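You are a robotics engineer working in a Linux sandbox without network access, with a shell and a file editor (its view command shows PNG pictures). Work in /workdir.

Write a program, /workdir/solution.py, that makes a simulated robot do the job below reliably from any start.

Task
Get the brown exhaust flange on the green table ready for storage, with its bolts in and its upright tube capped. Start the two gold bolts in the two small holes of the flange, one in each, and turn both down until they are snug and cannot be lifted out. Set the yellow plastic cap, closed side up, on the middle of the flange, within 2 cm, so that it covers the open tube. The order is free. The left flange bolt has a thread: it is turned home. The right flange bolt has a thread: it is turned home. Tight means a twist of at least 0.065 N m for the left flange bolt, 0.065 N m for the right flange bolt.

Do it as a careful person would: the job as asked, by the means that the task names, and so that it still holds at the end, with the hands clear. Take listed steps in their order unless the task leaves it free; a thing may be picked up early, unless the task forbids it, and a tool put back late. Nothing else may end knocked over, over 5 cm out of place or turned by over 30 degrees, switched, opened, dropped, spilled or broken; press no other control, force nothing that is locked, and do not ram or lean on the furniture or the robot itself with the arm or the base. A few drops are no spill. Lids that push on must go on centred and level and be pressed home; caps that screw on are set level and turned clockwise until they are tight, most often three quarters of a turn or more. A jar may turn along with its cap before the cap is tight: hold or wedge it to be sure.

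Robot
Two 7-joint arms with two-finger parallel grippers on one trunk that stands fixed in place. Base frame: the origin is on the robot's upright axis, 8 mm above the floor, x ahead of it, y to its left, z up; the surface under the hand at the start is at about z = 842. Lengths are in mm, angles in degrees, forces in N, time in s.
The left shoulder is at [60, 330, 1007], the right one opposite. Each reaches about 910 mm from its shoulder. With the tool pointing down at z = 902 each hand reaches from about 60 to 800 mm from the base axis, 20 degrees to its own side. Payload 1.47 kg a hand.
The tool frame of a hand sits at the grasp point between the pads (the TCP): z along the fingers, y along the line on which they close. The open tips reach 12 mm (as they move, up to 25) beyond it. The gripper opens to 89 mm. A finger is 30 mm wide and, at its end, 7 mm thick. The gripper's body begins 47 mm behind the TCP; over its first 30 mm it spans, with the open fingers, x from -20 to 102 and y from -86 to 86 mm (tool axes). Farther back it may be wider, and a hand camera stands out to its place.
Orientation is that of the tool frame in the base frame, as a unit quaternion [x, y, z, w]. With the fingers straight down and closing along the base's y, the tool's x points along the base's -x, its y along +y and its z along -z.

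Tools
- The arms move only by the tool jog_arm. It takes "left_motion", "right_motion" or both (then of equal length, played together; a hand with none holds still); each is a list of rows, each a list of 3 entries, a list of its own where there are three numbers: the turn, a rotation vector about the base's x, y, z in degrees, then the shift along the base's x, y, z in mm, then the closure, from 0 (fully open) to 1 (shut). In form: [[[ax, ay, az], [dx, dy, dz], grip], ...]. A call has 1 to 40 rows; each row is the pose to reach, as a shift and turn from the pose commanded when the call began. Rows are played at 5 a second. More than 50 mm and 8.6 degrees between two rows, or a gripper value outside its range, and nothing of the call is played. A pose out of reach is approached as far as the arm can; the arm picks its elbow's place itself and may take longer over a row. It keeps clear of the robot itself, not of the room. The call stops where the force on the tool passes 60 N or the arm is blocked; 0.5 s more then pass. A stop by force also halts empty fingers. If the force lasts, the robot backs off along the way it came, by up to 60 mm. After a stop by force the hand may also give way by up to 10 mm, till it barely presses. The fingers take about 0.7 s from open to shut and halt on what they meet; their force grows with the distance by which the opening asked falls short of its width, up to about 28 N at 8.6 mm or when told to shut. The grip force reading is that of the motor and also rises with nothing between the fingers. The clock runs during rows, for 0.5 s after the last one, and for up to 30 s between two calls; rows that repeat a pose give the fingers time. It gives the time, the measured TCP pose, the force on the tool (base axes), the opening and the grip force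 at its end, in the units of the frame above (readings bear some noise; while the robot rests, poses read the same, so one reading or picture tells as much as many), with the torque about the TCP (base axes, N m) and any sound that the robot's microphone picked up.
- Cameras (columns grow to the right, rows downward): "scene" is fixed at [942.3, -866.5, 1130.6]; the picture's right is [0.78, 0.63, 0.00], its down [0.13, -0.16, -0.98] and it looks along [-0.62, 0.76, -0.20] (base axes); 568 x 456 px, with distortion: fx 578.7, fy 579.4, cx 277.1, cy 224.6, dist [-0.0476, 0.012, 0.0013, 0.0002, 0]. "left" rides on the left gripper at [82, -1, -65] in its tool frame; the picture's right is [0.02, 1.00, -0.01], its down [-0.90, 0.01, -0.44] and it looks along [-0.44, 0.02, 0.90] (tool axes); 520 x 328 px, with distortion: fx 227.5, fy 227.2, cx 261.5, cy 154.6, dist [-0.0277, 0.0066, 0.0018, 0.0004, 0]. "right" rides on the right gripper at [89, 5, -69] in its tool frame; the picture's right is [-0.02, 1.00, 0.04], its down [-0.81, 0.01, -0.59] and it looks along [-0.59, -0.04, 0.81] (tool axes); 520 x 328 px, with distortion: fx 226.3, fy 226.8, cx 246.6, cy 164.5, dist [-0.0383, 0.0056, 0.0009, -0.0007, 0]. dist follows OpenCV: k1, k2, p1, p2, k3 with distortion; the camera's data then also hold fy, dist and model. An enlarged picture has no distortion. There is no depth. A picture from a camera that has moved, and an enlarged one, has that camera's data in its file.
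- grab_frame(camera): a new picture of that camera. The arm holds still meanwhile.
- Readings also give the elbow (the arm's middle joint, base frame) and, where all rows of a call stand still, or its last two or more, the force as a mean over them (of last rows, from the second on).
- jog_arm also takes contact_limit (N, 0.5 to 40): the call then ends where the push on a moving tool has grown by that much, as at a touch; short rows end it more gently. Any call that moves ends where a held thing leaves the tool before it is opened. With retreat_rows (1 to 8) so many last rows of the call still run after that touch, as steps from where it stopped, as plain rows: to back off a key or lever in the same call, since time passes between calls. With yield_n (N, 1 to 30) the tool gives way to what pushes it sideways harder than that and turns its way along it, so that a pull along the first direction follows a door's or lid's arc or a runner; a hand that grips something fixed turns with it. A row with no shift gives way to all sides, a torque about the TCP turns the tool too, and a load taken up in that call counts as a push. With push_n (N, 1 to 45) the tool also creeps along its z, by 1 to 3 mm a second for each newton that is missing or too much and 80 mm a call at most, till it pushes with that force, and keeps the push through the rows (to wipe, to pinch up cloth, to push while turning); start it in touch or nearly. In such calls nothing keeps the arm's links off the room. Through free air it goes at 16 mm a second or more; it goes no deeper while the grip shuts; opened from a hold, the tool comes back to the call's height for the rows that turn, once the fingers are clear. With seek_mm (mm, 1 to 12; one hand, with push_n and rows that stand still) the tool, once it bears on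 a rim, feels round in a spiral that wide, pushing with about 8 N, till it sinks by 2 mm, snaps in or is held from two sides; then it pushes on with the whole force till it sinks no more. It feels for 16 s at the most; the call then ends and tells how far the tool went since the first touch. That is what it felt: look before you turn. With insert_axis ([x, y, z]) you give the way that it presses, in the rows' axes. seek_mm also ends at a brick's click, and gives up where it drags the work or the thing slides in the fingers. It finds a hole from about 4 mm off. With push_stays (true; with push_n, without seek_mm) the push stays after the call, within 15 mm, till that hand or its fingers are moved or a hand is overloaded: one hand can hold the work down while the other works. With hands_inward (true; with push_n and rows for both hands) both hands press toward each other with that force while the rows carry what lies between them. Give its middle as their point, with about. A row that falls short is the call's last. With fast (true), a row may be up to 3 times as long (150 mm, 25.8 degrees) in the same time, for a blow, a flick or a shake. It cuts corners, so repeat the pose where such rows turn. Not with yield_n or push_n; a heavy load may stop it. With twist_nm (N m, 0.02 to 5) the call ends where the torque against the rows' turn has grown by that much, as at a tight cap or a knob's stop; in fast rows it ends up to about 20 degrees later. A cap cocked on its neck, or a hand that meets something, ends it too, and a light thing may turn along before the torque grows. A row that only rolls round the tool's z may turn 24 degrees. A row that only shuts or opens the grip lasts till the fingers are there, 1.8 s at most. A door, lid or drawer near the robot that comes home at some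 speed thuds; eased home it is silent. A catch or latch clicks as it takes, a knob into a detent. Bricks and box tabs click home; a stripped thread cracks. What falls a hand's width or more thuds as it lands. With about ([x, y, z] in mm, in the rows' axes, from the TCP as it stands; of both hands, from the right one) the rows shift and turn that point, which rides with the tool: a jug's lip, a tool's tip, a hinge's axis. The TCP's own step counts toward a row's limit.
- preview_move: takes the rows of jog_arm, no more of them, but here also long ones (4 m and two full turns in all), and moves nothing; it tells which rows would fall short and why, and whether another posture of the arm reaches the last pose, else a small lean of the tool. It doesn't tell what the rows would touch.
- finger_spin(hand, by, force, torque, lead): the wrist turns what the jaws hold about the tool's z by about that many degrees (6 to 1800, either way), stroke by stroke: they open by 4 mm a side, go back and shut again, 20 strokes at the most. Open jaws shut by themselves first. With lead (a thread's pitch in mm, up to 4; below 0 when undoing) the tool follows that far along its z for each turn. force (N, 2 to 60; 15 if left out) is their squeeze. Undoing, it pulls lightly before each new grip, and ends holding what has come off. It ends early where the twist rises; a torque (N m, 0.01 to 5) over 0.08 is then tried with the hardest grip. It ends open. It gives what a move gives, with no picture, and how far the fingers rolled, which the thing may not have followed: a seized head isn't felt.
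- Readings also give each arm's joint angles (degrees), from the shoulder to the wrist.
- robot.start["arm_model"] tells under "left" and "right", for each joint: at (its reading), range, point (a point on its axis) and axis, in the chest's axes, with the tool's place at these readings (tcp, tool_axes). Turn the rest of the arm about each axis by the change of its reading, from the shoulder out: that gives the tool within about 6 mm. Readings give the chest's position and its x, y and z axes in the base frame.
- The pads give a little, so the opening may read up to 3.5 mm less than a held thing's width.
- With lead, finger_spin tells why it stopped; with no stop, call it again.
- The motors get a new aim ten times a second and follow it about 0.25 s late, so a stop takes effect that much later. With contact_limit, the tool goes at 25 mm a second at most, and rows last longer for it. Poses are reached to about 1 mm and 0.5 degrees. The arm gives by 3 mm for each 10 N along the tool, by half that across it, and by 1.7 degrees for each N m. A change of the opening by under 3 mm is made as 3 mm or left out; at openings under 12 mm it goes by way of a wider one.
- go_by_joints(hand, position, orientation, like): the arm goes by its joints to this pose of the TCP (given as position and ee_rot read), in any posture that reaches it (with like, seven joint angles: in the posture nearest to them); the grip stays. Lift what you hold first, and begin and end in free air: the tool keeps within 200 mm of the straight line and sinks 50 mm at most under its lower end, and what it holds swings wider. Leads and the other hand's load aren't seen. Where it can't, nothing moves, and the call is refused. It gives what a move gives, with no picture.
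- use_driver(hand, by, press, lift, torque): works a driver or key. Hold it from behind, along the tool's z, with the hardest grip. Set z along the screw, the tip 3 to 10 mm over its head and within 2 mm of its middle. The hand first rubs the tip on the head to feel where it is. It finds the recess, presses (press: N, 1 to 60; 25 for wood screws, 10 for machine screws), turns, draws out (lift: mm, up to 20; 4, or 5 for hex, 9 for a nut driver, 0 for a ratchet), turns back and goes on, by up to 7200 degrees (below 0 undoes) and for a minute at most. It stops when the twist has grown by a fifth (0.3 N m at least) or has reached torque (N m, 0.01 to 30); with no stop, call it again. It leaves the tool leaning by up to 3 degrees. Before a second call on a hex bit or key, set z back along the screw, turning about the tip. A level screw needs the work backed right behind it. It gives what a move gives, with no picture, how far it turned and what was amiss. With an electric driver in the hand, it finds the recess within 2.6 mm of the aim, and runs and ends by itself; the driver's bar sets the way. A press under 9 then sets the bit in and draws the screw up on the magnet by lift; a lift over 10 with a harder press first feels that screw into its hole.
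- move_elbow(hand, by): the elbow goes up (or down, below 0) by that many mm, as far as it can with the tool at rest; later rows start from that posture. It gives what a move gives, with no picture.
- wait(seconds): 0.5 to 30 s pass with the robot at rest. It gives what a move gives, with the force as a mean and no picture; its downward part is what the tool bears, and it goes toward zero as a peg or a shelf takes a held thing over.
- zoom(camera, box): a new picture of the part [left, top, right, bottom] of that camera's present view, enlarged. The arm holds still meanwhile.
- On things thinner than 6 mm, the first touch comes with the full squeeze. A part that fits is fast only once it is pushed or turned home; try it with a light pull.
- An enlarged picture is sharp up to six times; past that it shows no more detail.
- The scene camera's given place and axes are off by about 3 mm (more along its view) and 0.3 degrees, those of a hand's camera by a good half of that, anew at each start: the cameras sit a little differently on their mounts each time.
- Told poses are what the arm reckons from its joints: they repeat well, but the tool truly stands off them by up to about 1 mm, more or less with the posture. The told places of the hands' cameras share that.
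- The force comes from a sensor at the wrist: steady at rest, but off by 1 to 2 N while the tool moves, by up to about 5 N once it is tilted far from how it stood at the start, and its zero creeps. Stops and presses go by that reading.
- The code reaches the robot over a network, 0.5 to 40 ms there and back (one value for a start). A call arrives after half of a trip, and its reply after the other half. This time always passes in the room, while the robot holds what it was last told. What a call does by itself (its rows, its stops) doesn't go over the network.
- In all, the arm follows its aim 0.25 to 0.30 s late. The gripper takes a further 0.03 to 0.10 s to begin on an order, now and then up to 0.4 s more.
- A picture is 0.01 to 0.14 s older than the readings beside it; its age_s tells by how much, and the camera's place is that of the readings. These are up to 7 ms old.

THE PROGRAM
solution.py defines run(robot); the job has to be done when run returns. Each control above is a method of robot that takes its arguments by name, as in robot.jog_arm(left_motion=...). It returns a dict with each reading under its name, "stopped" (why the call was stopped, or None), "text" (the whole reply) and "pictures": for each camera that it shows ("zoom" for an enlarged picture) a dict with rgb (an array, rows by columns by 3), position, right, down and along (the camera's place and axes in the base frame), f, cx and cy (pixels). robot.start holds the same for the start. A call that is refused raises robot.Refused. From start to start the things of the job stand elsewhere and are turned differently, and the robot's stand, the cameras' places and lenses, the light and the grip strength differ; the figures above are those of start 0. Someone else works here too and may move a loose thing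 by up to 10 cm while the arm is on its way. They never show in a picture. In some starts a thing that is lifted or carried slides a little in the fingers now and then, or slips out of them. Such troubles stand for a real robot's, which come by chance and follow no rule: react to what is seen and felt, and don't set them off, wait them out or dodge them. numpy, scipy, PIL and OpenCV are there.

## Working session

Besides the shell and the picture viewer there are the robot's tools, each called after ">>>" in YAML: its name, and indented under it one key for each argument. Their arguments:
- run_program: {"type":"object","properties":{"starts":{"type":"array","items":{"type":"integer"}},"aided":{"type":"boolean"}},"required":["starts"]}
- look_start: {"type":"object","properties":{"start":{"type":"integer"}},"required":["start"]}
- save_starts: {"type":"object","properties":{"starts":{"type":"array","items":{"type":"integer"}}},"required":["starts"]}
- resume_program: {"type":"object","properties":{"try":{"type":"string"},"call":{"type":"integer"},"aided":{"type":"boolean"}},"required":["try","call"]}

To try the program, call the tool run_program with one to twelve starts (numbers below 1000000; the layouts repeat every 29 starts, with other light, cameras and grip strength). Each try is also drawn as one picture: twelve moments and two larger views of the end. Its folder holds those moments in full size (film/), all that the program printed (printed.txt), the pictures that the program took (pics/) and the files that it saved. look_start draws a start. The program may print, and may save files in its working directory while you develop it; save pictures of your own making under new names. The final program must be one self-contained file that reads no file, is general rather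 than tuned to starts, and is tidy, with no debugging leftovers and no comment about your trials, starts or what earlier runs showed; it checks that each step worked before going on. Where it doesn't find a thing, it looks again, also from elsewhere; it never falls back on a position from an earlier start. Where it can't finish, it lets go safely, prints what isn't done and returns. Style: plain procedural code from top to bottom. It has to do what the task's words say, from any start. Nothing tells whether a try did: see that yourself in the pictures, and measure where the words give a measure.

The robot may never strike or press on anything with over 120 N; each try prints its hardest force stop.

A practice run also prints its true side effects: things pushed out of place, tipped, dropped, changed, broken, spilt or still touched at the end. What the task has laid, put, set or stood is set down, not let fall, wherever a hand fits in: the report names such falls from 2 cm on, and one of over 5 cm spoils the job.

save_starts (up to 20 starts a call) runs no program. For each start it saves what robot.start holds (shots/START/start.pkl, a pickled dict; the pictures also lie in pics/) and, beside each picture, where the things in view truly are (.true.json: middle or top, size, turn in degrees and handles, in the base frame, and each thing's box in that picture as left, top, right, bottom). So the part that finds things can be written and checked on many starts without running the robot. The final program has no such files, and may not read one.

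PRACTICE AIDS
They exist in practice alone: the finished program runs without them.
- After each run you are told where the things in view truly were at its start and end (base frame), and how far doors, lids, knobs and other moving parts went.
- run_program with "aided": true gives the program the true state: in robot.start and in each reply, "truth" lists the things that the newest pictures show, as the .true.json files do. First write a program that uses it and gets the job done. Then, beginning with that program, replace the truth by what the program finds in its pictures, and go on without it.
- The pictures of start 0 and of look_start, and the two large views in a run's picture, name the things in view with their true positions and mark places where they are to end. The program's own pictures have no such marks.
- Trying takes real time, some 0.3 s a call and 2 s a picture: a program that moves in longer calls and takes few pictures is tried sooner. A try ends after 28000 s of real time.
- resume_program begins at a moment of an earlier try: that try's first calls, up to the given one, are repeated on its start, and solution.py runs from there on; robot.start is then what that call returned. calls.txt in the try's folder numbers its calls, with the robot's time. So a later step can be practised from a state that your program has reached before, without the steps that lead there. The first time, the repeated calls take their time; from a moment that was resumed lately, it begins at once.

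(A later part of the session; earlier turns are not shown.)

```bash
cd /workdir && cat src/30_search.py src/40_motion.py
```

```text
def disc_mean(values, inner, outer):
    x, y = np.mgrid[-int(outer):int(outer) + 1, -int(outer):int(outer) + 1]
    kernel = np.float32((np.hypot(x, y) >= inner) & (np.hypot(x, y) <= outer))
    return cv2.filter2D(np.float32(values), -1, kernel / kernel.sum())


def search_yellow(views, middle, half, z, radius):
    """Spots of that radius at level z that are yellower than all round them, the strongest first."""
    cell = 2
    grid = level_grid(middle, half, cell, z)
    around = np.round(ring((radius + 16) / cell, 0, 12)[:, :2]).astype(int)
    total, count = 0, 0
    for view in views:
        pixels = project(view, grid)
        yellow, colour = sample(yellowness(view), pixels), sample(view["log"], pixels)
        pure = yellow - np.maximum(abs(colour[..., 0] - colour[..., 1] - 0.2) - 0.25, 0) * 2
        beside = np.sort([np.roll(yellow, tuple(shift), (0, 1)) for shift in around], 0)[-4]
        seen = disc_mean(in_sight(view, pixels), 0, radius / cell) > 0.9
        total = total + seen * np.clip(disc_mean(pure, 0, 0.85 * radius / cell) - beside, 0, None)
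        count = count + seen
    score = total / np.maximum(count, min(2, len(views)))
    peaks = np.argwhere((score == ndimage.maximum_filter(score, int(2 * radius / cell) + 1)) & (score > 0.1))
    return sorted(((grid[tuple(peak)], float(score[tuple(peak)])) for peak in peaks), key=lambda spot: -spot[1])


def search_cylinder_head(views, middle, table):
    """Finds the cylinder head by its deck: an oblong whose marks coincide in all views at that height."""
    cell = 3
    grid = level_grid(middle, 690, cell, table + DECK_TOP)
    total, squares, count = 0, 0, 0
    for view in views:
        pixels = project(view, grid)
        flat = sample(view["log"].mean(2), pixels)
        seen = ndimage.binary_erosion(in_sight(view, pixels), iterations=2) & (length(grid - view["pose"][1]) < 520)
        marks = seen * np.tanh((cv2.GaussianBlur(flat, (0, 0), 0.7) - cv2.GaussianBlur(flat, (0, 0), 2)) / 0.05)
        total, squares, count = total + marks, squares + marks ** 2, count + seen
    agreement = disc_mean(total ** 2 - squares, 0, 4) / (disc_mean((squares + 0.03 * count) * (count - 1), 0, 4) + 0.3)
    evidence = np.float32(np.clip(agreement, 0, 0.7) - 0.25 * (count > 1))
    field = edge_field(views, grid)
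    best = (None, 0.0)
    for yaw in range(0, 180, 3):
        corners = oblong(-DECK_HALF[0], DECK_HALF[0], -DECK_HALF[1], DECK_HALF[1], 0) @ turn("z", yaw).T
        half = int(length(DECK_HALF) / cell) + 1
        kernel = cv2.fillConvexPoly(np.zeros((2 * half + 1,) * 2, np.float32), np.int32(corners[:, 1::-1] / cell + half + 0.5), 1)
        score = cv2.filter2D(evidence, -1, kernel / kernel.sum()) + outline_response(field, [corners], cell)
        spot = np.unravel_index(score.argmax(), score.shape)
        if score[spot] > best[1]:
            best = ((turn("z", yaw), grid[spot] - DECK_TOP * UP), float(score[spot]))
    return best


def silhouette(view, shape, pose):
    mask = np.zeros(view["clear"].shape, np.uint8)
    for corners in shape["solids"]:
        if unplace(view["pose"], place(pose, corners))[:, 2].min() > 0:
            cv2.fillConvexPoly(mask, cv2.convexHull(np.int32(project(view, place(pose, corners)) * 8)), 1, shift=3)
    return mask > 0


def search_clutter(view, known, table):
    """Where the sharp edges of things other than the known ones (shape and pose) fall on the table."""
    scale = view["focal"][0] / (view["pose"][1][2] - table)
    covered = np.any([silhouette(view, *thing) for thing in known], 0)
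    sharp = np.hypot(*(length(slope) for slope in np.gradient(view["log"], axis=(0, 1)))) > 0.11
    sharp &= (view["clear"] > 0) & ~ndimage.binary_dilation(covered, np.ones((3, 3)), int(2 * scale + 3))
    labels, _ = ndimage.label(ndimage.binary_dilation(sharp, iterations=2))
    long = [False] + [max(side.stop - side.start for side in box) > 7 * scale + 6 for box in ndimage.find_objects(labels)]
    pixels = np.argwhere(sharp & np.array(long)[labels])[:, ::-1]
    return on_level(view, pixels, table) if len(pixels) else np.zeros((0, 3))


def search_bare_table(views, middle, clutter):
    """Points of the table that no edge parts from middle, and how far the nearest edge is from each."""
    grid = level_grid(middle, 330, 10, middle[2])
    space = cKDTree(clutter[:, :2]).query(grid[..., :2])[0]
    seen = np.any([in_sight(view, project(view, grid)) for view in views], 0)
    patches, _ = ndimage.label(seen & (space > 22))
    if not patches.any():
        return []
    own = patches == patches[patches > 0][length(grid - middle)[patches > 0].argmin()]
    return list(zip(grid[own], space[own]))


def yellow_patch(view, spot, radius):
    """The pixels of the yellow or golden thing of about that radius at the spot."""
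    yellow = yellowness(view)
    apart = length(np.moveaxis(np.indices(yellow.shape)[::-1], 0, 2) - project(view, spot)) / pixels_per_mm(view, spot)
    core, beside = apart < 0.7 * radius, (abs(apart - radius - 16) < 4) & (view["clear"] > 0)
    if not core.any() or not beside.any():
        return np.zeros(yellow.shape, bool)
    level = 0.4 * np.median(yellow[core]) + 0.6 * np.percentile(yellow[beside], 65)
    labels, _ = ndimage.label(ndimage.binary_opening((yellow > level) & (apart < radius + 16)))
    return ndimage.binary_fill_holes(labels == 1 + np.bincount(labels[core], minlength=2)[1:].argmax())


def overlap(view, shape, pose, patch):
    drawn, clear = silhouette(view, shape, pose), view["clear"] > 0
    return (drawn & patch & clear).sum() / max(((drawn | patch) & clear).sum(), 1)


def match_patch(view, shape, poses, patch, freedom):
    """Slides each pose onto the patch, fits the likeliest to the edges and gives the best with its score."""
    if patch.sum() < 30:
        return None, 0.0
    middle, slid = np.argwhere(patch).mean(0)[::-1], []
    for rotation, position in poses:
        drawn = np.argwhere(silhouette(view, shape, (rotation, position)))
        if len(drawn):
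            level = place((rotation, position), shape["points"].mean(0))[2]
            here, there = on_level(view, [drawn.mean(0)[::-1], middle], level)
            slid.append((rotation, position + there - here))
    slid.sort(key=lambda pose: -overlap(view, shape, pose, patch))
    fits = [fit_shape([view], shape, pose, freedom, [2, 1.5, 1, 0.6, 0.3, 0.2]) for pose in slid[:6]]
    scores = [(overlap(view, shape, pose, patch) + edge_support(view, shape, pose)) / 2 for pose in fits]
    return max(zip(fits, scores), key=lambda fit: fit[1], default=(None, 0.0))


def match_bolt(view, spot, floor):
    """A bolt near the spot, standing on its shank or its head or lying on its side."""
    foot = np.r_[spot[:2], floor]
    poses = [(turn("z", yaw), foot) for yaw in range(0, 60, 15)]
    poses += [(turn("z", yaw) @ turn("y", 180), foot + BOLT_LENGTH * UP) for yaw in range(0, 60, 30)]
    for yaw in range(0, 360, 15):
        rotation = turn("z", yaw) @ turn("y", 100)
        poses.append((rotation, foot + 12 * UP - 16.5 * rotation[:, 2]))
    return match_patch(view, BOLT, poses, yellow_patch(view, spot, 10), [3, 3, 0, 0, 0, 15, 0])


def match_cap(view, spot, floor):
    pose = (np.eye(3), np.r_[spot[:2], floor])
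    return match_patch(view, CAP, [pose], yellow_patch(view, spot, CAP_RADIUS), [3, 3, 0, 0, 0, 0, 0.02])


# ---------------------------------------------------------------- planning
# A stance is [x, y, z, yaw, lean]: the TCP, the way the hand's camera faces, and the
# hand's lean about its closing line, which stays level. A lean over 0 raises the camera.

def stance_pose(stance):
    return turn("ZY", [stance[3], stance[4] + 180]), np.array(stance[:3], float)


def shifted(stance, shift):
    return np.r_[stance[:3] + shift, stance[3:]]


def tool_pose(job):
    reading, hand = job["reading"], job["hand"]
    return Rotation.from_quat(reading[hand + "_ee_rot"]).as_matrix(), np.array(reading[hand + "_position"], float)


def present_stance(job):
    rotation, position = tool_pose(job)
    yaw = bearing(rotation[:, 1]) - 90
    return np.r_[position, yaw, np.degrees(np.arctan2(-rotation[:, 2] @ direction(yaw), -rotation[2, 2]))]


def heading(job, point):
    return bearing(point[:3] - SHOULDER[job["hand"]])


def wrist_turn(job, stance):
    """The yaw counted from the arm's heading. The last joint's stops lie near 0 and 360."""
    return (stance[3] - heading(job, stance)) % 360


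def wrist_point(job, stance):
    axis = stance_pose(stance)[0][:, 2]
    outward = stance[:3] - WRIST_TO_TCP * axis - SHOULDER[job["hand"]]
    return SHOULDER[job["hand"]] + outward - WRIST_OFFSET * unit(outward - (outward @ axis) * axis)


def spare_reach(job, stance):
    return UPPER_ARM + FOREARM - length(wrist_point(job, stance) - SHOULDER[job["hand"]])


def within_reach(job, stance, spare):
    """The stance, drawn toward the shoulder till that much reach is to spare."""
    for _ in range(4):
        stance = shifted(stance, -max(spare - spare_reach(job, stance), 0) * direction(heading(job, stance)))
    return stance


def arm_underside(job, stance):
    shoulder, wrist = SHOULDER[job["hand"]], wrist_point(job, stance)
    span, line = length(wrist - shoulder), unit(wrist - shoulder)
    side = unit(np.cross(UP, line))
    along = (span ** 2 + UPPER_ARM ** 2 - FOREARM ** 2) / (2 * span)
    elbow = shoulder + along * line + np.sqrt(max(UPPER_ARM ** 2 - along ** 2, 0)) * np.cross(line, side)
    bones = np.vstack([np.linspace(shoulder, elbow, 6), np.linspace(elbow, wrist, 8)])
    return np.vstack([bones - 60 * UP, bones - 45 * UP + 60 * side, bones - 45 * UP - 60 * side])


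def hand_points(job, width):
    """Points on the hand, its camera and what it holds, in the tool frame."""
    x, y, z = job["mount"][1]
    camera = tuple(oblong(x - 14, x + 26, y - 20, y + 20, level) for level in (z - 30, z + 12))
    points = make_shape(hand_solids(width) + [camera], [], 12)["points"]
    if job["load"]:
        points = np.vstack([points, place(job["load"]["in_hand"], job["load"]["kind"]["shape"]["points"][::4])])
    return points


def gap_to_block(points, pose, half, top, rounding=0.0):
    """Distance from an upright block with rounded corners; below 0 inside it."""
    local = unplace(pose, points)
    beyond = abs(local[..., :2]) - half
    return gap_from(length(np.maximum(beyond, 0)) + np.minimum(beyond.max(-1), 0) - rounding, local[..., 2] - top)


def gap_from(beside, above):
    return np.hypot(np.maximum(beside, 0), np.maximum(above, 0)) + np.minimum(np.maximum(beside, above), 0)


def room(job, stances, width, clutter=(), at_flange=False):
    """The hand's and arm's least distance from other things in each stance.

    Distances from low things, whose places are known better, count double.
    """
    hand = hand_points(job, width)
    points = np.array([np.vstack([place(stance_pose(stance), hand), arm_underside(job, stance)]) for stance in stances])
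    height = points[..., 2] - job["table"]
    gaps = [2 * height[:, :len(hand)][:, hand[:, 2] < -20]]
    if job["cylinder_head"] is not None:
        for half, top in ((DECK_HALF + 12, 95), (DECK_HALF, DECK_TOP), (DECK_HALF - 12, 126), ([152, 54], 178)):
            gaps.append(gap_to_block(points, job["cylinder_head"], half, top))
    if job["flange"] is not None and not at_flange:
        blocks = (([HOLE_OFFSET, 0], LOW_THINGS, 20), ([20, 0], PLATE_TOP, 42), ([0, 0], TUBE_TOP, CAP_RADIUS))
        gaps += [2 * gap_to_block(points, job["flange"], *block) for block in blocks]
    if len(clutter):
        low, beside = height < LOW_THINGS + 15, np.full(height.shape, 50.0)
        beside[low] = cKDTree(clutter[:, :2]).query(points[low][:, :2])[0] - 3
        gaps.append(2 * gap_from(beside, height - LOW_THINGS))
    return np.min([gap.min(1) for gap in gaps], 0)


def between(job, start, end, step):
    """Stances from start to end, turning the way that the wrist allows."""
    start, end = (np.r_[stance[:3], heading(job, stance) + wrist_turn(job, stance), stance[4]] for stance in (start, end))
    count = int(np.ceil(max(length((end - start)[:3]) / step, length((end - start)[3:]) / 8, 1)))
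    return list(np.linspace(start, end, count + 1)[1:])


def way_through(job, corners, step, spare):
    """Stances along the corners, each of them within reach."""
    def filled(stances, step):
        legs = [(a, b) for a, b in zip(stances, stances[1:]) if length(np.r_[(b - a)[:3], wrap((b - a)[3:])]) > 0.2]
        return [stance for leg in legs for stance in between(job, *leg, step)] or stances[-1:]

    return filled(corners[:1] + [within_reach(job, stance, spare) for stance in filled(corners, step)], 45)


def plan_path(job, goal, clutter):
    """The lowest, then the most direct way to the goal that keeps clear of things."""
    start = present_stance(job)
    width = max(job["asked_width"], reading_of(job, "width"))
    needed = min(15, room(job, [start, goal], width, clutter).min() - 2)
    spare = min(12, spare_reach(job, start), spare_reach(job, goal))
    aside = unit(np.cross(UP, goal[:3] - start[:3]))
    lowest, best = max(start[2], goal[2]), (None, -np.inf)
    for z in np.arange(lowest, max(lowest + 1, job["table"] + HIGH + 45), 30):
        leave, arrive = (within_reach(job, np.r_[end[:2], z, end[3:]], spare) for end in (start, goal))
        for detour, share in ((0, None), (0, 0), (0, 1), (70, 0.5), (-70, 0.5)):
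            corners = [start, leave, arrive, goal]
            if share is not None:
                turning = leave[:3] + share * (arrive - leave)[:3] + detour * aside
                turns = [(heading(job, turning) + wrist_turn(job, end), end[4]) for end in (start, goal)]
                corners[2:2] = [within_reach(job, np.r_[turning, angles], spare) for angles in turns]
            least = room(job, way_through(job, corners, 20, spare), width, clutter).min()
            if least > best[1]:
                best = (way_through(job, corners, 25 if job["load"] else 40, spare), least)
            if least >= needed:
                return best[0]
    if best[1] < min(needed, 3):
        raise RuntimeError("there is no clear way for the hand")
    return best[0]


# ---------------------------------------------------------------- moving

def reading_of(job, name):
    return job["reading"][f"{job['hand']}_{name}"]


def jog(job, steps, **options):
    """Plays (turn, shift) steps with the opening last asked for, and tells whether they were cut short."""
    closure = float(np.clip(1 - job["asked_width"] / FULL_WIDTH, 0, 1))
    rows = [[[float(a) for a in spin], [float(d) for d in shift], closure] for spin, shift in steps]
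    job["reading"] = job["robot"].jog_arm(**{job["hand"] + "_motion": rows}, **options)
    if job["load"] and reading_of(job, "width") < job["load"]["width"] - 3:
        job["last_seen"], name, job["load"] = tool_pose(job)[1], job["load"]["kind"]["name"], None
        raise RuntimeError(f"the {name} slipped out of the fingers")
    return bool(job["reading"]["stopped"])


def follow(job, stances, **options):
    for first in range(0, len(stances), 40):
        rotation, position = tool_pose(job)
        poses = [stance_pose(stance) for stance in stances[first:first + 40]]
        steps = [(Rotation.from_matrix(r @ rotation.T).as_rotvec(degrees=True), p - position) for r, p in poses]
        if jog(job, steps, **options):
            return True
    return False


def set_opening(job, width):
    job["asked_width"] = width
    jog(job, [(0 * UP, 0 * UP)])


def slide(job, goal, step=10, **options):
    return follow(job, between(job, present_stance(job), goal, step), **options)


def trim(job, goal):
    """Takes out what is left between the hand and the goal."""
    for _ in range(3):
        if length(goal[:2] - tool_pose(job)[1][:2]) > 0.45:
            slide(job, goal)


def raise_elbow(job):
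    """Lifts an elbow that has sagged to one side, where it could meet things on the table."""
    shoulder = SHOULDER[job["hand"]]
    line, elbow = unit(wrist_point(job, present_stance(job)) - shoulder), reading_of(job, "elbow") - shoulder
    spoke = elbow - (elbow @ line) * line
    sag = length(spoke) * length(line[:2]) - spoke[2]
    if sag > 20:
        job["reading"] = job["robot"].move_elbow(hand=job["hand"], by=float(sag))


def square_up_arm(job):
    """High over the table, brings all joints to the posture from which the arm reaches out best."""
    rise(job, HIGH + 100)
    stance, angles = present_stance(job), reading_of(job, "joint angles")
    sense = job["robot"].start["arm_model"][job["hand"]]["axis"][0][2]
    wrist = np.clip(180 - sense * angles[6], 30, 330)
    rotation, position = stance_pose(within_reach(job, np.r_[stance[:3], heading(job, stance) + wrist, stance[4]], 30))
    like = [sense * heading(job, stance), 0, 0, angles[3], 0, 90, sense * (180 - wrist)]
    job["reading"] = job["robot"].go_by_joints(hand=job["hand"], position=position.tolist(), like=[float(a) for a in like],
                                               orientation=Rotation.from_matrix(rotation).as_quat().tolist())


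def travel(job, goal, clutter=()):
    way = plan_path(job, goal, clutter)
    leans = max(abs(stance[4]) for stance in way) > 10
    for stretch in np.array_split(way, np.ceil(len(way) / (5 if leans else 14))):
        stopped = follow(job, stretch)
        miss = present_stance(job) - stretch[-1]
        if stopped or length(miss[:3]) > 8 or abs(wrap(miss[3:])).max() > 5:
            raise RuntimeError(f"the hand fell short of its goal ({job['reading']['stopped'] or 'out of reach'})")
        job["hanging"] = reading_of(job, "force")[2]
        raise_elbow(job)


def rise(job, height):
    """Straight up, till the TCP is that far above the table."""
    stance = present_stance(job)
    if stance[2] < job["table"] + height - 1:
        goal = np.r_[stance[:2], job["table"] + height, stance[3:]]
        follow(job, [within_reach(job, step, 1) for step in between(job, stance, goal, 15)])


def pause(job, seconds):
    job["reading"] = job["robot"].wait(seconds=seconds)


def park_other_arm(job, work):
    """Swings the idle arm round its shoulder till it is out of the way."""
    other = dict(job, hand="left" if job["hand"] == "right" else "right")
    start, shoulder = present_stance(other), SHOULDER[other["hand"]]
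    outward = np.sign(shoulder[1])
    swing = 0
    goal = np.r_[start[:2], max(start[2], job["table"] + HIGH + 60), start[3:]]
    while length((goal[:3] - work)[:2]) < 600 and outward * heading(other, goal) < 10:
        swing += 5 * outward
        goal = np.r_[(shoulder + 310 * direction(heading(other, start) + swing))[:2], goal[2], start[3] + swing, start[4]]
    if swing:
        follow(other, between(other, start, goal, 40))
        job["reading"] = other["reading"]
```

```bash
cd /workdir && cat src/50_looking.py
```

```text
# ---------------------------------------------------------------- looking

# The loose parts: the height of the middle, the radius of the rim there, the radius
# that looks yellow, and the tilt at which the part lies on its side.
GOLD_BOLT = {"name": "bolt", "shape": BOLT, "middle": 16.5, "rim": COLLAR_RADIUS, "spot": 10, "lying": 99}
YELLOW_CAP = {"name": "cap", "shape": CAP, "middle": 8.0, "rim": CAP_RADIUS, "spot": 22, "lying": 90}
GOOD_MATCH = 0.74


def middle_of(kind, pose):
    return place(pose, kind["middle"] * UP)


def tilt_of(pose):
    return np.degrees(np.arccos(np.clip(unit(pose[0][:, 2])[2], -1, 1)))


def resting_height(kind, tilt):
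    """How high the part's middle is when it touches the ground at that tilt."""
    return -((kind["shape"]["points"] - kind["middle"] * UP) @ turn("y", tilt)[2]).min()


def hole(job, side):
    return place(job["flange"], [side * HOLE_OFFSET, 0, PLATE_TOP])


def lens_at(job, tool):
    return dict(job["lens"], pose=compose(tool, job["mount"]))


def load_pose(job):
    return compose(tool_pose(job), job["load"]["in_hand"])


def take_view(job, point=None, radius=None):
    """A picture from the working hand's camera: all of it, or enlarged round a point."""
    tool = tool_pose(job)
    if point is None:
        picture = job["robot"].grab_frame(camera=job["hand"])["pictures"][job["hand"]]
    else:
        lens = lens_at(job, tool)
        size = np.array(lens["clear"].shape[::-1])
        half = np.minimum(max(radius * pixels_per_mm(lens, point), 26) * size / size[1], size / 2)
        middle = np.clip(project(lens, point), half, size - half)
        box = [int(edge) for edge in np.r_[middle - half, middle + half]]
        picture = job["robot"].zoom(camera=job["hand"], box=box)["pictures"]["zoom"]
    return corrected(make_view(picture, tool, reading_of(job, "width")), job["mount_error"])


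def scene_view(job):
    return make_view(job["robot"].grab_frame(camera="scene")["pictures"]["scene"])


def nearest_end_first(job, wrist_turns):
    return wrist_turns if wrist_turn(job, present_stance(job)) < 180 else wrist_turns[::-1]


def held_back(stance):
    """The stance, moved so that a load in a leaning hand no longer hides what lies under it."""
    return shifted(stance, 2.2 * max(stance[4] - 5, 0) * direction(stance[3]))


def overhead(job, point, wrist, height=HIGH):
    lean = present_stance(job)[4] if job["load"] else 0
    return within_reach(job, held_back(np.r_[point[:2], job["table"] + height, heading(job, point) + wrist, lean]), 25)


def look_round(job, point):
    """Whole pictures to all sides from high above the point."""
    views = []
    for wrist in nearest_end_first(job, range(30, 331, 60)):
        travel(job, overhead(job, point, wrist, HIGH + 30))
        views.append(take_view(job))
    return views


def go_to_see(job, point, radius):
    """Brings the camera to where it has a free view of what lies round the point."""
    now, around = present_stance(job), point + ring(radius, 0, 12)
    options = [overhead(job, point, wrist) for wrist in range(30, 331, 15)]

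    def cost(stance):
        lens = lens_at(job, stance_pose(stance))
        unseen = ~in_sight(lens, project(lens, around))
        for shape, pose in ((CYLINDER_HEAD, job["cylinder_head"]), (FLANGE, job["flange"])):
            if pose is not None:
                unseen |= hidden(shape, unplace(pose, lens["pose"][1]), unplace(pose, (point + around) / 2))
        return 1000 * unseen.mean() + abs(wrist_turn(job, stance) - wrist_turn(job, now))

    travel(job, min(options, key=cost))


def measure_flange(job, survey):
    """Finds the flange and looks at it from four sides, which also calibrates the hand's camera."""
    pose, score = search_flange(survey, survey[0]["tool"][1], 330, job["table"] + np.array([-10, 0, 10]))
    if score < 0.35:
        return False
    pose, error = fit_shape(survey, FLANGE, pose, [9, 9, 9, 0, 0, 9, 0], [5, 4, 3, 2, 1, 1], np.zeros(6))
    views = []
    for wrist, back in nearest_end_first(job, [(40, 0), (133, 70), (226, 0), (320, 70)]):
        travel(job, overhead(job, pose[1] - back * direction(heading(job, pose[1]) + wrist), wrist))
        pause(job, 0.5)
        views.append(take_view(job, pose[1] + 25 * UP, 85))
    pose, error = fit_shape(views + survey, FLANGE, pose, [9, 9, 9, 0.1, 0.1, 9, 0.02], [3, 2, 1, 0.5, 0.3, 0.3], error)
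    if min(edge_support(corrected(view, error), FLANGE, pose) for view in views) < 0.55:
        return False
    job.update(flange=pose, table=pose[1][2], mount_error=error)
    return True


def survey_table(job, work):
    """Finds the flange, the table's height and the cylinder head, and keeps the pictures."""
    for place_to_look in [work, work] + list(work + ring(200, 0, 4)):
        survey = look_round(job, place_to_look)
        if measure_flange(job, survey):
            break
    else:
        raise RuntimeError("the flange was not found")
    survey = [corrected(view, job["mount_error"]) for view in survey]
    head, score = search_cylinder_head(survey, survey[0]["tool"][1], job["table"])
    job["cylinder_head"] = head if score > 0.12 else None
    job["survey"] = survey


def see_flange(job, point):
    """Renews the flange's pose from where the hand is, and tells how far its holes have moved."""
    def blind_to_load(view):
        if job["load"]:
            covered = silhouette(view, job["load"]["kind"]["shape"], load_pose(job))
            view["clear"] = view["clear"] * ~ndimage.binary_dilation(covered, iterations=5)
        return view

    def fitted(view, pose):
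        pose = fit_shape([view], FLANGE, pose, [5, 5, 0, 0, 0, 5, 0], [6, 4, 3, 2, 1, 0.5, 0.3])
        return pose, edge_support(view, FLANGE, pose)

    def best_fit(view):
        fits = [fitted(view, job["flange"])]
        if fits[0][1] < 0.7:
            fits.append(fitted(view, search_flange([view], job["flange"][1], 180, [job["table"]])[0] or job["flange"]))
        return max(fits, key=lambda fit: fit[1])

    before = [hole(job, side) for side in (1, -1)]
    pose, support = best_fit(blind_to_load(take_view(job, (point + job["flange"][1]) / 2, 65)))
    for wrist in (None, 140, 220):
        if support < 0.6:
            if wrist:
                travel(job, overhead(job, job["flange"][1], wrist))
            pause(job, 1)
            pose, support = best_fit(blind_to_load(take_view(job)))
    if support < 0.6:
        raise RuntimeError("the flange is not to be seen")
    if pose[0][:, 0] @ job["flange"][0][:, 0] < 0:
        pose = (pose[0] @ turn("z", 180), pose[1])
    job["flange"] = pose
    return length(np.array([hole(job, side) for side in (1, -1)]) - before).max()


def hover_over_flange(job, stance_for):
    """Goes to a stance that depends on the flange's pose, and follows the flange if it has moved."""
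    for _ in range(6):
        stance = stance_for()
        travel(job, stance)
        moved = see_flange(job, np.r_[stance[:2], job["table"] + TUBE_TOP])
        if moved < 2 and length(tool_pose(job)[1] - stance[:3]) < 6:
            return stance_for()
    raise RuntimeError("the flange does not come to rest")


def floor_at(job, point):
    on_plate = cv2.pointPolygonTest(np.float32(plate_outline(0)[:, :2]), tuple(unplace(job["flange"], point)[:2]), False)
    return job["table"] + (PLATE_TOP if on_plate > 0 else 0)


def resting_poses(kind, foot):
    """The ways in which the part can rest at that point of the ground."""
    turns = [(yaw, tilt) for tilt in (0, 180) for yaw in range(0, 60, 20)]
    turns += [(yaw, kind["lying"]) for yaw in range(0, 360, 15)]
    return [(turn("ZY", angles), foot + resting_height(kind, angles[1]) * UP - kind["middle"] * turn("ZY", angles)[:, 2])
            for angles in turns if kind is GOLD_BOLT or angles[1] < 180]


def see_part(job, kind, point, radius):
    """The pose of a loose part within the radius of the point, or None, and the picture."""
    view = take_view(job, point, radius + kind["rim"])
    spots = search_yellow([view], point, radius + 40, point[2] + 4, kind["spot"])
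    spots = [spot for spot, _ in spots if length((spot - point)[:2]) < radius + 10 and not is_taken(job, spot)]
    for spot in sorted(spots[:4], key=lambda spot: length(spot - point)):
        poses = resting_poses(kind, np.r_[spot[:2], floor_at(job, spot)])
        freedom = [3, 3, 0, 0, 0, 15, 0.02 if kind is YELLOW_CAP else 0]
        pose, score = match_patch(view, kind["shape"], poses, yellow_patch(view, spot, kind["rim"]), freedom)
        if score > GOOD_MATCH:
            return pose, view
    return None, view


def is_taken(job, spot):
    """Whether a golden spot is a bolt that is in its hole already, or a plug of the cylinder head."""
    if any(length((spot - hole(job, side))[:2]) < 16 for side in job["started"]):
        return True
    return job["cylinder_head"] is not None and gap_to_block(spot, job["cylinder_head"], DECK_HALF, DECK_TOP) < 5


def clutter_round(job, views, kind, pose):
    known = [(kind["shape"], pose), (FLANGE, job["flange"])]
    return np.vstack([search_clutter(view, known, job["table"]) for view in views])


def find_part(job, kind):
    """Looks for a loose part, ever more widely. Gives its pose and the low things round it."""
    near = job["flange"][1] if job["last_seen"] is None else job["last_seen"]
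    near = np.r_[near[:2], job["table"] + kind["middle"]]

    def from_above():
        go_to_see(job, near, 90)
        return [take_view(job)]

    sources = [from_above, lambda: [scene_view(job)], lambda: look_round(job, near)]
    sources += [lambda offset=offset: look_round(job, near + offset) for offset in ring(180, 0, 3)]
    if job["last_seen"] is None:
        sources.insert(0, lambda: job["survey"])
    for source in sources:
        spots = search_yellow(source(), near, 460, near[2] + 4, kind["spot"])
        spots = [(spot - 4 * UP, score) for spot, score in spots if score > 0.18 and not is_taken(job, spot)]
        spots.sort(key=lambda entry: length(entry[0] - near) / 1500 - min(entry[1], 0.033 * kind["spot"]))
        for spot, _ in spots[:4]:
            go_to_see(job, spot, 50)
            pose, view = see_part(job, kind, spot, 40)
            if pose is not None:
                job["last_seen"] = middle_of(kind, pose)
                return pose, clutter_round(job, [view], kind, pose)
    raise LookupError(f"no loose {kind['name']} was found")


def see_load(job):
    """Renews how the held part sits in the fingers, between which it may have slid and tipped."""
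    kind, (rotation, position) = job["load"]["kind"], job["load"]["in_hand"]
    view = take_view(job, middle_of(kind, load_pose(job)), kind["rim"] + 18)
    view["pose"] = relative(tool_pose(job), view["pose"])

    def fitted(x, z, tip):
        middle = middle_of(kind, (rotation, position))
        pose = (turn("y", tip) @ rotation, middle + [x, 0, z] + turn("y", tip) @ (position - middle))
        pose = fit_shape([view], kind["shape"], pose, [1, 0.5, 0.6, 1, 2, 1, 0], [1.5, 1, 0.6, 0.3, 0.2])
        return pose, edge_support(view, kind["shape"], pose)

    pose, support = fitted(0, 0, 0)
    if support < 0.8:
        slides = [(x, z, tip) for x in range(-6, 7, 3) for z in range(-3, 10, 3) for tip in (-24, -12, 0, 12, 24)]
        pose, support = max((fitted(*slid) for slid in slides), key=lambda fit: fit[1])
    if support < 0.6:
        raise RuntimeError(f"the {kind['name']} is not to be made out in the fingers")
    job["load"]["in_hand"] = pose


def see_bolt_in_hole(job, side):
    """The pose of the bolt that stands in that hole, or None."""
    mouth = hole(job, side)
    view = take_view(job, mouth + 15 * UP, 28)
    poses = [(turn("z", yaw), mouth - depth * UP) for yaw in range(0, 60, 20) for depth in np.linspace(0, SHANK_LENGTH, 6)]
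    fits = [fit_shape([view], BOLT, pose, [0.4, 0.4, 3, 0, 0, 15, 0], [2, 1.5, 1, 0.5, 0.3]) for pose in poses]
    pose = max(fits, key=lambda fit: edge_support(view, BOLT, fit))
    return pose if edge_support(view, BOLT, pose) > 0.55 else None


def cap_is_on_tube(job):
    """Whether the cap is seen lying level on the middle of the tube's rim."""
    rim = place(job["flange"], TUBE_TOP * UP)
    view = take_view(job, rim, 50)
    patch = yellow_patch(view, rim + CAP_HEIGHT * UP, CAP_RADIUS)
    pose, score = match_patch(view, CAP, [(np.eye(3), rim)], patch, [3, 3, 0, 4, 4, 0, 0.02])
    return score > GOOD_MATCH and length(pose[1] - rim) < 6 and tilt_of(pose) < 8
```

```bash
cd /workdir && cat src/60_job.py
```

```text
# ---------------------------------------------------------------- choosing grasps

GRIP_OVER_COLLAR = 3.0
HEAD_GRIP = COLLAR_TOP + GRIP_OVER_COLLAR + tip_reach(HEAD_WIDTH)   # the TCP over the tip of a held bolt
REGRIP_WIDTH = 25.0     # passes the corners of a bolt's head and still misses the tube
OPEN_BY = 16.0          # how much wider than a part the fingers stand on their way to it and from it
LEANS = np.arange(-35, 66, 5)


def ranked(job, stances, width, clutter=(), at_flange=False):
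    """The stances that will do, first those with the most room and reach and the least lean."""
    stances = [stance for stance in stances if abs(wrist_turn(job, stance) - 180) < 155 - 0.6 * abs(stance[4])
               and spare_reach(job, shifted(stance, 30 * UP)) > 3]
    rooms = room(job, stances, width + OPEN_BY, clutter, at_flange) if stances else []
    merits = [min(gap, 24) + min(spare_reach(job, stance), 25) / 2 - abs(stance[4]) / 4
              - abs(wrist_turn(job, stance) - 180) * (0.01 + abs(stance[4]) / 1000) for stance, gap in zip(stances, rooms)]
    return [stances[i] for i in np.argsort(merits)[::-1] if rooms[i] >= 3]


def best_of(stances, what):
    if not stances:
        raise LookupError(f"the hand cannot get to {what}")
    return stances[0]


def rim_width(kind, pose):
    return 2 * kind["rim"] * length(pose[0][0])


def rim_grasps(job, kind, pose, new_tilt):
    """Stances that pinch the part's rim so that it can be put down at the new tilt.

    The pads reach as far past the middle as the ground allows, both now and then.
    """
    tilt, middle, grasps = tilt_of(pose), middle_of(kind, pose), []
    heights = (middle[2] - floor_at(job, middle) - 1, resting_height(kind, new_tilt))
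    offsets = np.arange(-9.0, 9.1)
    ways = [bearing(pose[0][:, 2])] if 10 < tilt < 170 else range(0, 360, 15)
    for sense in (1, -1) if tilt > 10 else (1,):
        for lean in LEANS:
            leans = np.array([lean, lean - sense * (tilt - new_tilt)])
            depths = np.min([(height - (PAD_HALF + np.sign(angle) * offsets) * abs(np.sin(angle))) / np.cos(angle)
                             for angle, height in zip(np.radians(leans), heights)], 0).clip(None, 9)
            best = (depths - 0.05 * abs(offsets)).argmax()
            if depths[best] > 3 and LEANS[0] - 2 < leans[1] < LEANS[-1] + 2:
                in_hand = [offsets[best], 0, tip_reach(rim_width(kind, pose)) - depths[best]]
                grasps += [stance_holding(middle, way + 90 - 90 * sense, lean, in_hand) for way in ways]
    return grasps


def stance_holding(point, yaw, lean, in_hand):
    """The stance that brings a point given in the tool frame to the point given in the base frame."""
    stance = np.r_[point, yaw, lean]
    return shifted(stance, -stance_pose(stance)[0] @ in_hand)


def setting_stance(kind, in_hand, foot, tilt, yaw):
    """The stance in which the part, held as given, rests at that tilt on a point of the ground."""
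    upright = np.degrees(np.arctan2(in_hand[0][0, 2], -in_hand[0][2, 2]))
    lean = min(wrap(upright + tilt), wrap(upright - tilt), key=lambda lean: abs(lean - LEANS.mean()))
    return stance_holding(foot + resting_height(kind, tilt) * UP, yaw, lean, middle_of(kind, in_hand))


def setting_stances(kind, in_hand, foot, tilt):
    return [setting_stance(kind, in_hand, foot, tilt, yaw) for yaw in range(0, 360, 15)]


def capping_stances(job, in_hand):
    stances = setting_stances(YELLOW_CAP, in_hand, place(job["flange"], TUBE_TOP * UP), 0)
    return ranked(job, stances, 2 * CAP_RADIUS, at_flange=True)


def next_tilt(kind, pose):
    """A part that is upside down goes by way of its side."""
    return kind["lying"] if tilt_of(pose) > kind["lying"] + 8 else 0


def useful_grasps(job, kind, pose, clutter):
    """Grasps with which the part can be fitted, or, if it is not upright, be brought nearer to that."""
    if kind is GOLD_BOLT and tilt_of(pose) < 10:
        grasps = [np.r_[pose[1] + HEAD_GRIP * UP, bearing(pose[0][:, 0]) + yaw, 0] for yaw in range(0, 360, 60)]
        return ranked(job, grasps, HEAD_WIDTH, clutter)
    grasps = ranked(job, rim_grasps(job, kind, pose, next_tilt(kind, pose)), rim_width(kind, pose), clutter)
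    if tilt_of(pose) < 10:
        return [grasp for grasp in grasps[:8] if capping_stances(job, relative(stance_pose(grasp), pose))]
    return grasps


def plan_rearranging(job, kind, pose, spots, clutter):
    """A grasp, a spot, a tilt and a yaw with which the part is put down better than it lies."""
    width = rim_width(kind, pose)
    tilts = [next_tilt(kind, pose), min((0, kind["lying"], 180), key=lambda tilt: abs(tilt - tilt_of(pose)))]
    for tilt in sorted(set(tilts)):
        for grasp in ranked(job, rim_grasps(job, kind, pose, tilt), width, clutter)[:6]:
            in_hand = relative(stance_pose(grasp), pose)
            for spot in spots:
                for goal in ranked(job, setting_stances(kind, in_hand, spot, tilt), width, clutter):
                    if useful_grasps(job, kind, compose(stance_pose(goal), in_hand), clutter):
                        return grasp, spot, tilt, goal[3]
    raise LookupError(f"the {kind['name']} lies where the fingers cannot take it")


# ---------------------------------------------------------------- picking up and putting down

def take_hold(job, kind, pose, grasp, width, clutter):
    """Grips the part. It is looked at under and between the fingers, in case it has moved."""
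    job["asked_width"] = width + OPEN_BY
    offset = grasp[:3] - middle_of(kind, pose)
    travel(job, shifted(grasp, 30 * UP), clutter)
    for tolerance in (4, 3):
        seen, _ = see_part(job, kind, middle_of(kind, pose), 14)
        if seen is None or length(middle_of(kind, seen) - middle_of(kind, pose)) > tolerance:
            raise RuntimeError(f"the {kind['name']} is no longer where it was")
        pose, grasp = seen, np.r_[middle_of(kind, seen) + offset, grasp[3:]]
        if tool_pose(job)[1][2] > grasp[2] + 5:
            lower(job, grasp)
    trim(job, grasp)
    set_opening(job, width - 12)
    if not -3.5 < reading_of(job, "width") - width < 1.5:
        raise RuntimeError(f"the fingers did not close on the {kind['name']} as they should")
    job["load"] = {"kind": kind, "width": reading_of(job, "width"), "in_hand": relative(tool_pose(job), pose)}


def lower(job, goal):
    """Goes the last stretch to the goal, on which nothing should be met."""
    slide(job, goal, 5, contact_limit=5)
    if tool_pose(job)[1][2] > goal[2] + 2.5:
        raise RuntimeError("the hand met something on its way down")


def lift_load(job):
    lowest = place(load_pose(job), job["load"]["kind"]["shape"]["points"])[:, 2].min()
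    rise(job, tool_pose(job)[1][2] - lowest + LOW_THINGS + 6)


def touch_down(job, seat):
    """Lowers the load till it is felt to rest, which should be in the given stance."""
    lower(job, shifted(seat, 5 * UP))
    trim(job, shifted(seat, 5 * UP))
    if not slide(job, shifted(seat, -6 * UP), 0.7, contact_limit=3):
        raise RuntimeError(f"the {job['load']['kind']['name']} met nothing where it should have come to rest")


def let_go(job, margin=OPEN_BY):
    if job["load"]:
        job["last_seen"], job["load"] = middle_of(job["load"]["kind"], load_pose(job)), None
    set_opening(job, reading_of(job, "width") + margin)


def put_down(job, spot, tilt, yaw, clutter):
    def seat():
        return setting_stance(job["load"]["kind"], job["load"]["in_hand"], spot, tilt, yaw)

    travel(job, shifted(seat(), 20 * UP), clutter)
    see_load(job)
    touch_down(job, seat())
    let_go(job)
    rise(job, tool_pose(job)[1][2] - job["table"] + 50)


def roomy_spots(job, views, middle, clutter):
    """Some spots of bare table in easy reach, first those with the most space round them and a short way."""
    flange = place(job["flange"], FLANGE["points"])
    options = [(spot, min(space, 70) - length(spot - middle) / 10)
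               for spot, space in search_bare_table(views, np.r_[middle[:2], job["table"]], np.vstack([clutter, flange]))
               if space > 36 and 30 < spare_reach(job, np.r_[spot + 90 * UP, 0, 0]) < 360]
    spots = []
    for spot, _ in sorted(options, key=lambda option: -option[1]):
        if len(spots) < 12 and all(length(spot - other) > 35 for other in spots):
            spots.append(spot)
    return spots


def rearrange(job, kind, pose):
    """Moves a part that has fallen over, or stands too far off or too near other things."""
    views = look_round(job, pose[1])
    clutter = clutter_round(job, views, kind, pose)
    grasp, spot, tilt, yaw = plan_rearranging(job, kind, pose, roomy_spots(job, views, pose[1], clutter), clutter)
    take_hold(job, kind, pose, grasp, rim_width(kind, pose), clutter)
    job["load"]["bound_for"] = (spot, tilt, yaw, clutter)


def fetch(job, kind):
    """Ends with such a part held the way in which it is fitted."""
    for _ in range(6):
        if job["load"] and "bound_for" not in job["load"]:
            return
        if job["load"]:
            lift_load(job)
            put_down(job, *job["load"]["bound_for"])
        pose, clutter = find_part(job, kind)
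        grasps = useful_grasps(job, kind, pose, clutter) if tilt_of(pose) < 10 else []
        if grasps:
            take_hold(job, kind, pose, grasps[0], HEAD_WIDTH if kind is GOLD_BOLT else rim_width(kind, pose), clutter)
        else:
            rearrange(job, kind, pose)
    raise RuntimeError(f"the {kind['name']} could not be brought to stand where it can be taken")


# ---------------------------------------------------------------- the bolts

def free_turns(job, mouth):
    """The longest run of wrist turns, 5 degrees apart, in which the hand has room over a hole at that point."""
    turns = np.arange(25, 336, 5)
    stances = [np.r_[mouth + (HEAD_GRIP - SHANK_LENGTH) * UP, heading(job, mouth) + wrist, 0] for wrist in turns]
    runs, _ = ndimage.label(room(job, stances, REGRIP_WIDTH, at_flange=True) > 10)
    return turns[runs == 1 + np.bincount(runs, minlength=2)[1:].argmax()]


def can_work_at(job, mouth, margin):
    return (spare_reach(job, np.r_[mouth + (HEAD_GRIP + 23) * UP, 0, 0]) > 2 + margin
            and len(free_turns(job, mouth)) > 15 + margin)


def turning_range(job, side):
    """The least and the greatest wrist turn between which the hand can turn a bolt in that hole."""
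    if not can_work_at(job, hole(job, side), 0):
        raise RuntimeError("the hand has no room to turn a bolt in that hole")
    return free_turns(job, hole(job, side))[[0, -1]]


def make_room_to_work(job, sides):
    """If the hand cannot turn a bolt in these holes, slides the flange a little by its tube."""
    if all(can_work_at(job, hole(job, side), 3) for side in sides):
        return
    views = look_round(job, job["flange"][1])
    see_flange(job, job["flange"][1])
    clutter = cKDTree(np.vstack([search_clutter(view, [(FLANGE, job["flange"])], job["table"]) for view in views])[:, :2])
    outline = place(job["flange"], FLANGE["points"])

    def space(shift):
        return min(clutter.query((outline + share * shift)[:, :2])[0].min() for share in (0.6, 1))

    for distance in range(8, FLANGE_SLACK + 1, 4):
        shifts = [shift for shift in ring(distance, 0, 24)
                  if all(can_work_at(job, hole(job, side) + shift, 10) for side in sides) and space(shift) > 2]
        if shifts:
            break
    else:
        raise LookupError("the flange lies where the hand cannot turn the bolts")

    def over_tube():
        top = place(job["flange"], (TUBE_TOP + 10 + tip_reach(2 * TUBE_RADIUS)) * UP)
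        stances = [np.r_[top, bearing(job["flange"][0][:, 0]) + yaw, 0] for yaw in (0, 30, 150, 180, 210, 330)]
        return best_of(ranked(job, stances, 2 * TUBE_RADIUS, at_flange=True), "the flange's tube")

    job["asked_width"] = 2 * TUBE_RADIUS + OPEN_BY
    grip = shifted(hover_over_flange(job, over_tube), -30 * UP)
    lower(job, grip)
    set_opening(job, 2 * TUBE_RADIUS - 10)
    slide(job, shifted(grip, max(shifts, key=space)), 4, contact_limit=10)
    let_go(job)
    rise(job, 110)
    see_flange(job, job["flange"][1])


def over_hole(job, side, share):
    """The stance that holds a bolt well over the hole, that share of the way through the turning range."""
    wrist = np.interp(share, (0, 1), turning_range(job, side))
    return np.r_[hole(job, side) + (HEAD_GRIP + 23) * UP, heading(job, hole(job, side)) + wrist, 0]


def feel_height(job):
    """Touches the flange's plate with the fingertips, which ties the camera's heights to the hand's."""
    side = min((1, -1), key=lambda side: length(hole(job, side) - SHOULDER[job["hand"]]))
    job["asked_width"] = HEAD_WIDTH
    touch = hover_over_flange(job, lambda: over_hole(job, side, 0.5))
    touch[2] = hole(job, side)[2] + tip_reach(HEAD_WIDTH)
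    lower(job, shifted(touch, 9 * UP))
    if not slide(job, shifted(touch, -9 * UP), 0.8, contact_limit=3):
        raise RuntimeError("the plate was not felt where it was seen")
    error = (tool_pose(job)[1][2] - touch[2]) * UP
    job["mount_error"] = job["mount_error"] + np.r_[error @ lens_at(job, tool_pose(job))["pose"][0], 0, 0, 0]
    job.update(table=job["table"] + error[2], flange=(job["flange"][0], job["flange"][1] + error))
    rise(job, 100)


def roll_steps(degrees, sink=0.0, pace=22):
    """Steps that turn the upright hand about its own axis."""
    count = max(1, int(np.ceil(abs(degrees) / pace)))
    return [(share * degrees * UP, -share * sink * UP) for share in np.arange(1, count + 1) / count]


def ease_off(job):
    """Lets go of a push or a pull along the upright."""
    for _ in range(4):
        excess = reading_of(job, "force")[2] - job["hanging"]
        if abs(excess) > 2:
            jog(job, [(0 * UP, GIVE * excess * UP)] * 2)


def stand_on_hole(job, side):
    """Brings the tip of the held bolt down on the hole, unless it stands there already."""
    def seat():
        return setting_stance(GOLD_BOLT, job["load"]["in_hand"], hole(job, side), 0, present_stance(job)[3])

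    if length(load_pose(job)[1] - hole(job, side)) > 6:
        lift_load(job)
        hover_over_flange(job, lambda: over_hole(job, side, 1))
        see_load(job)
        lower(job, shifted(seat(), 5 * UP))
    if see_flange(job, hole(job, side)) > 3:
        raise RuntimeError("the hole is not where the bolt came down")
    if length(load_pose(job)[1] - hole(job, side)) > 1.3:
        touch_down(job, seat())


def catch_thread(job, side):
    """Turns the held bolt under a light push, and tells whether a pull then shows that the thread holds."""
    stroke = wrist_turn(job, present_stance(job)) - turning_range(job, side)[0]
    jog(job, [(0 * UP, 0 * UP)] * 3, push_n=5)
    jog(job, roll_steps(-stroke), push_n=5, twist_nm=0.06)
    for _ in range(6):
        push = reading_of(job, "force")[2] - job["hanging"]
        if push < -1.2:
            ease_off(job)
            return True
        jog(job, [(0 * UP, (0.7 + GIVE * max(push, 0)) * UP)] * 3)
    return False


def start_bolt(job, side):
    """Ends with a bolt caught in the thread. One that has slid in the fingers is gripped anew on the hole."""
    for _ in range(4):
        fetch(job, GOLD_BOLT)
        stand_on_hole(job, side)
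        rotation, tip = job["load"]["in_hand"]
        if length(tip[:2]) < 1.8 and length(rotation[:2, 2]) < np.radians(3.5):
            break
        let_go(job)
        rise(job, 110)
    if not catch_thread(job, side):
        raise RuntimeError("the thread did not catch")
    let_go(job, REGRIP_WIDTH - HEAD_WIDTH)
    job["started"].add(side)


def meet_started_bolt(job, side):
    """Brings the open fingers round the head of the bolt in that hole, and gives the bolt's pose."""
    job["asked_width"] = REGRIP_WIDTH
    if length(tool_pose(job)[1] - hole(job, side) - (HEAD_GRIP - 7) * UP) > 16:
        hover_over_flange(job, lambda: over_hole(job, side, 0.5))
    else:
        see_flange(job, hole(job, side))
    bolt = see_bolt_in_hole(job, side)
    if bolt is None:
        job["started"].discard(side)
        raise RuntimeError("the bolt is not in its hole")
    grip = np.r_[bolt[1] + HEAD_GRIP * UP, present_stance(job)[3], 0]
    lower(job, grip)
    trim(job, grip)
    return bolt


def turn_home(job, side):
    """Turns the bolt down stroke by stroke till its collar seats, and snugs it."""
    bolt = meet_started_bolt(job, side)
    gap = bolt[1][2] + SHANK_LENGTH - hole(job, side)[2]
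    to_flats = bearing(bolt[0][:, 0]) - present_stance(job)[3]
    least, most = turning_range(job, side)
    for _ in range(80):
        back = most + 5 - wrist_turn(job, present_stance(job))
        steps = roll_steps(back - (back - to_flats) % 60)
        if jog(job, steps + steps[-1:]):
            raise RuntimeError("the open hand met something as it turned back")
        idle, first = reading_of(job, "moment")[2], wrist_turn(job, present_stance(job))
        set_opening(job, 0)
        if abs(reading_of(job, "width") - HEAD_WIDTH) > 1.8:
            raise RuntimeError("the fingers missed the flats of the bolt")
        if gap > 1.3 + PITCH * (first - least) / 360:
            if jog(job, roll_steps(least - first, PITCH * (first - least) / 360), twist_nm=0.045):
                gap = min(gap, 1)
        elif final_stroke(job, least, idle):
            return
        set_opening(job, REGRIP_WIDTH)
        gap, to_flats = gap - PITCH * (first - wrist_turn(job, present_stance(job))) / 360, 0
        if gap < -3:
            break
    raise RuntimeError("the bolt turns without getting tight")


def final_stroke(job, least, idle):
    """Turns slowly, and in small steps once the collar rubs. Tells whether the bolt got snug.

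    The hand presses down meanwhile, or the light flange would turn along.
    """
    still, twists = [(0 * UP, 0 * UP)] * 5, [0.0]
    jog(job, still, push_n=10)
    rubs = jog(job, roll_steps(least - wrist_turn(job, present_stance(job)), pace=8), push_n=10, twist_nm=0.04)
    if rubs or reading_of(job, "moment")[2] - idle > 0.035:
        jog(job, still, push_n=25)
        while len(twists) < 10 and max(twists) < FIRM and wrist_turn(job, present_stance(job)) > least - 10:
            jog(job, [(-1.2 * UP, 0 * UP)] + [(-2.4 * UP, 0 * UP)] * 2)
            twists.append(reading_of(job, "moment")[2] - idle)
    ease_off(job)
    set_opening(job, REGRIP_WIDTH)
    return max(twists) >= FIRM or (len(twists) == 10 and min(twists[-3:]) > SNUG)


def fit_bolt(job, side):
    if not job["load"]:
        make_room_to_work(job, {1, -1} - job["started"] | {side})
    if side not in job["started"]:
        start_bolt(job, side)
    turn_home(job, side)
    rise(job, 90)
    see_flange(job, hole(job, side))
    bolt = see_bolt_in_hole(job, side)
    if bolt is None or bolt[1][2] + SHANK_LENGTH - hole(job, side)[2] > 1.5:
        raise RuntimeError("the bolt's collar is not down on the plate")


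# ---------------------------------------------------------------- the cap

def fit_cap(job):
    def over_tube():
        return held_back(shifted(best_of(capping_stances(job, job["load"]["in_hand"]), "the tube"), 15 * UP))

    fetch(job, YELLOW_CAP)
    lift_load(job)
    yaw = hover_over_flange(job, over_tube)[3]
    see_load(job)
    seat = setting_stance(YELLOW_CAP, job["load"]["in_hand"], place(job["flange"], TUBE_TOP * UP), 0, yaw)
    slide(job, shifted(seat, 15 * UP), 20)
    touch_down(job, seat)
    let_go(job)
    rise(job, 135)
    see_flange(job, job["flange"][1] + TUBE_TOP * UP)
    if not cap_is_on_tube(job):
        raise RuntimeError("the cap does not lie level on the tube")


# ---------------------------------------------------------------- the job

def back_off(job):
    """After a setback: opens empty fingers a little and lifts the hand clear of the work."""
    if not job["load"] and job["asked_width"] < reading_of(job, "width") - 2:
        let_go(job, 8)
    rise(job, 95)
    if abs(np.array(reading_of(job, "joint angles"))[[0, 2, 4]]).max() > 150:
        square_up_arm(job)
    pause(job, 1)


def attempt(job, what, step, tries):
    """Runs a step of the job, anew after each setback, and tells whether it got done."""
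    for number in range(tries):
        try:
            if number:
                back_off(job)
            step()
            return True
        except (RuntimeError, job["robot"].Refused) as setback:
            print(f"{what}: {setback}")
        except LookupError as dead_end:
            print(f"{what}: {dead_end}")
            break
    return False


def begin(robot):
    """Finds roughly where the work is in the first pictures and picks the arm that reaches it best."""
    job = {"robot": robot, "reading": robot.start, "asked_width": FULL_WIDTH, "mount_error": np.zeros(6),
           "table": NOMINAL_TABLE, "flange": None, "cylinder_head": None, "survey": [], "load": None,
           "last_seen": None, "started": set(), "hanging": 0.0}
    pictures = robot.start["pictures"]
    views = {hand: make_view(pictures[hand], tool_pose(dict(job, hand=hand)), FULL_WIDTH) for hand in SHOULDER}
    views["scene"] = make_view(pictures["scene"])
    flange, _ = search_flange(list(views.values()), [350, 0], 1000, NOMINAL_TABLE + np.array([-8, 0, 8]))
    caps = search_yellow(list(views.values()), flange[1], 420, flange[1][2] + 12, YELLOW_CAP["spot"])
    work = (flange[1] + (caps[0][0] if caps else flange[1])) / 2
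    job["hand"] = min(SHOULDER, key=lambda hand: length((work + flange[1]) / 2 - SHOULDER[hand]))
    lens = make_view(pictures[job["hand"]], tool_pose(job), 0.0)
    job.update(lens=lens, mount=relative(lens["tool"], lens["told"]))
    return job, work


def run(robot):
    job, work = begin(robot)
    park_other_arm(job, work)
    square_up_arm(job)
    attempt(job, "looking over the table", lambda: survey_table(job, work), 2)
    attempt(job, "feeling the height", lambda: feel_height(job), 4)
    undone = []
    for what, step in (("first bolt", lambda: fit_bolt(job, 1)), ("second bolt", lambda: fit_bolt(job, -1)),
                       ("cap", lambda: fit_cap(job))):
        job["last_seen"] = None
        if not attempt(job, what, step, 8):
            undone.append(what)
            if job["load"]:
                break
    rise(job, HIGH)
    print("not done: " + ", ".join(undone) if undone else "done")
```

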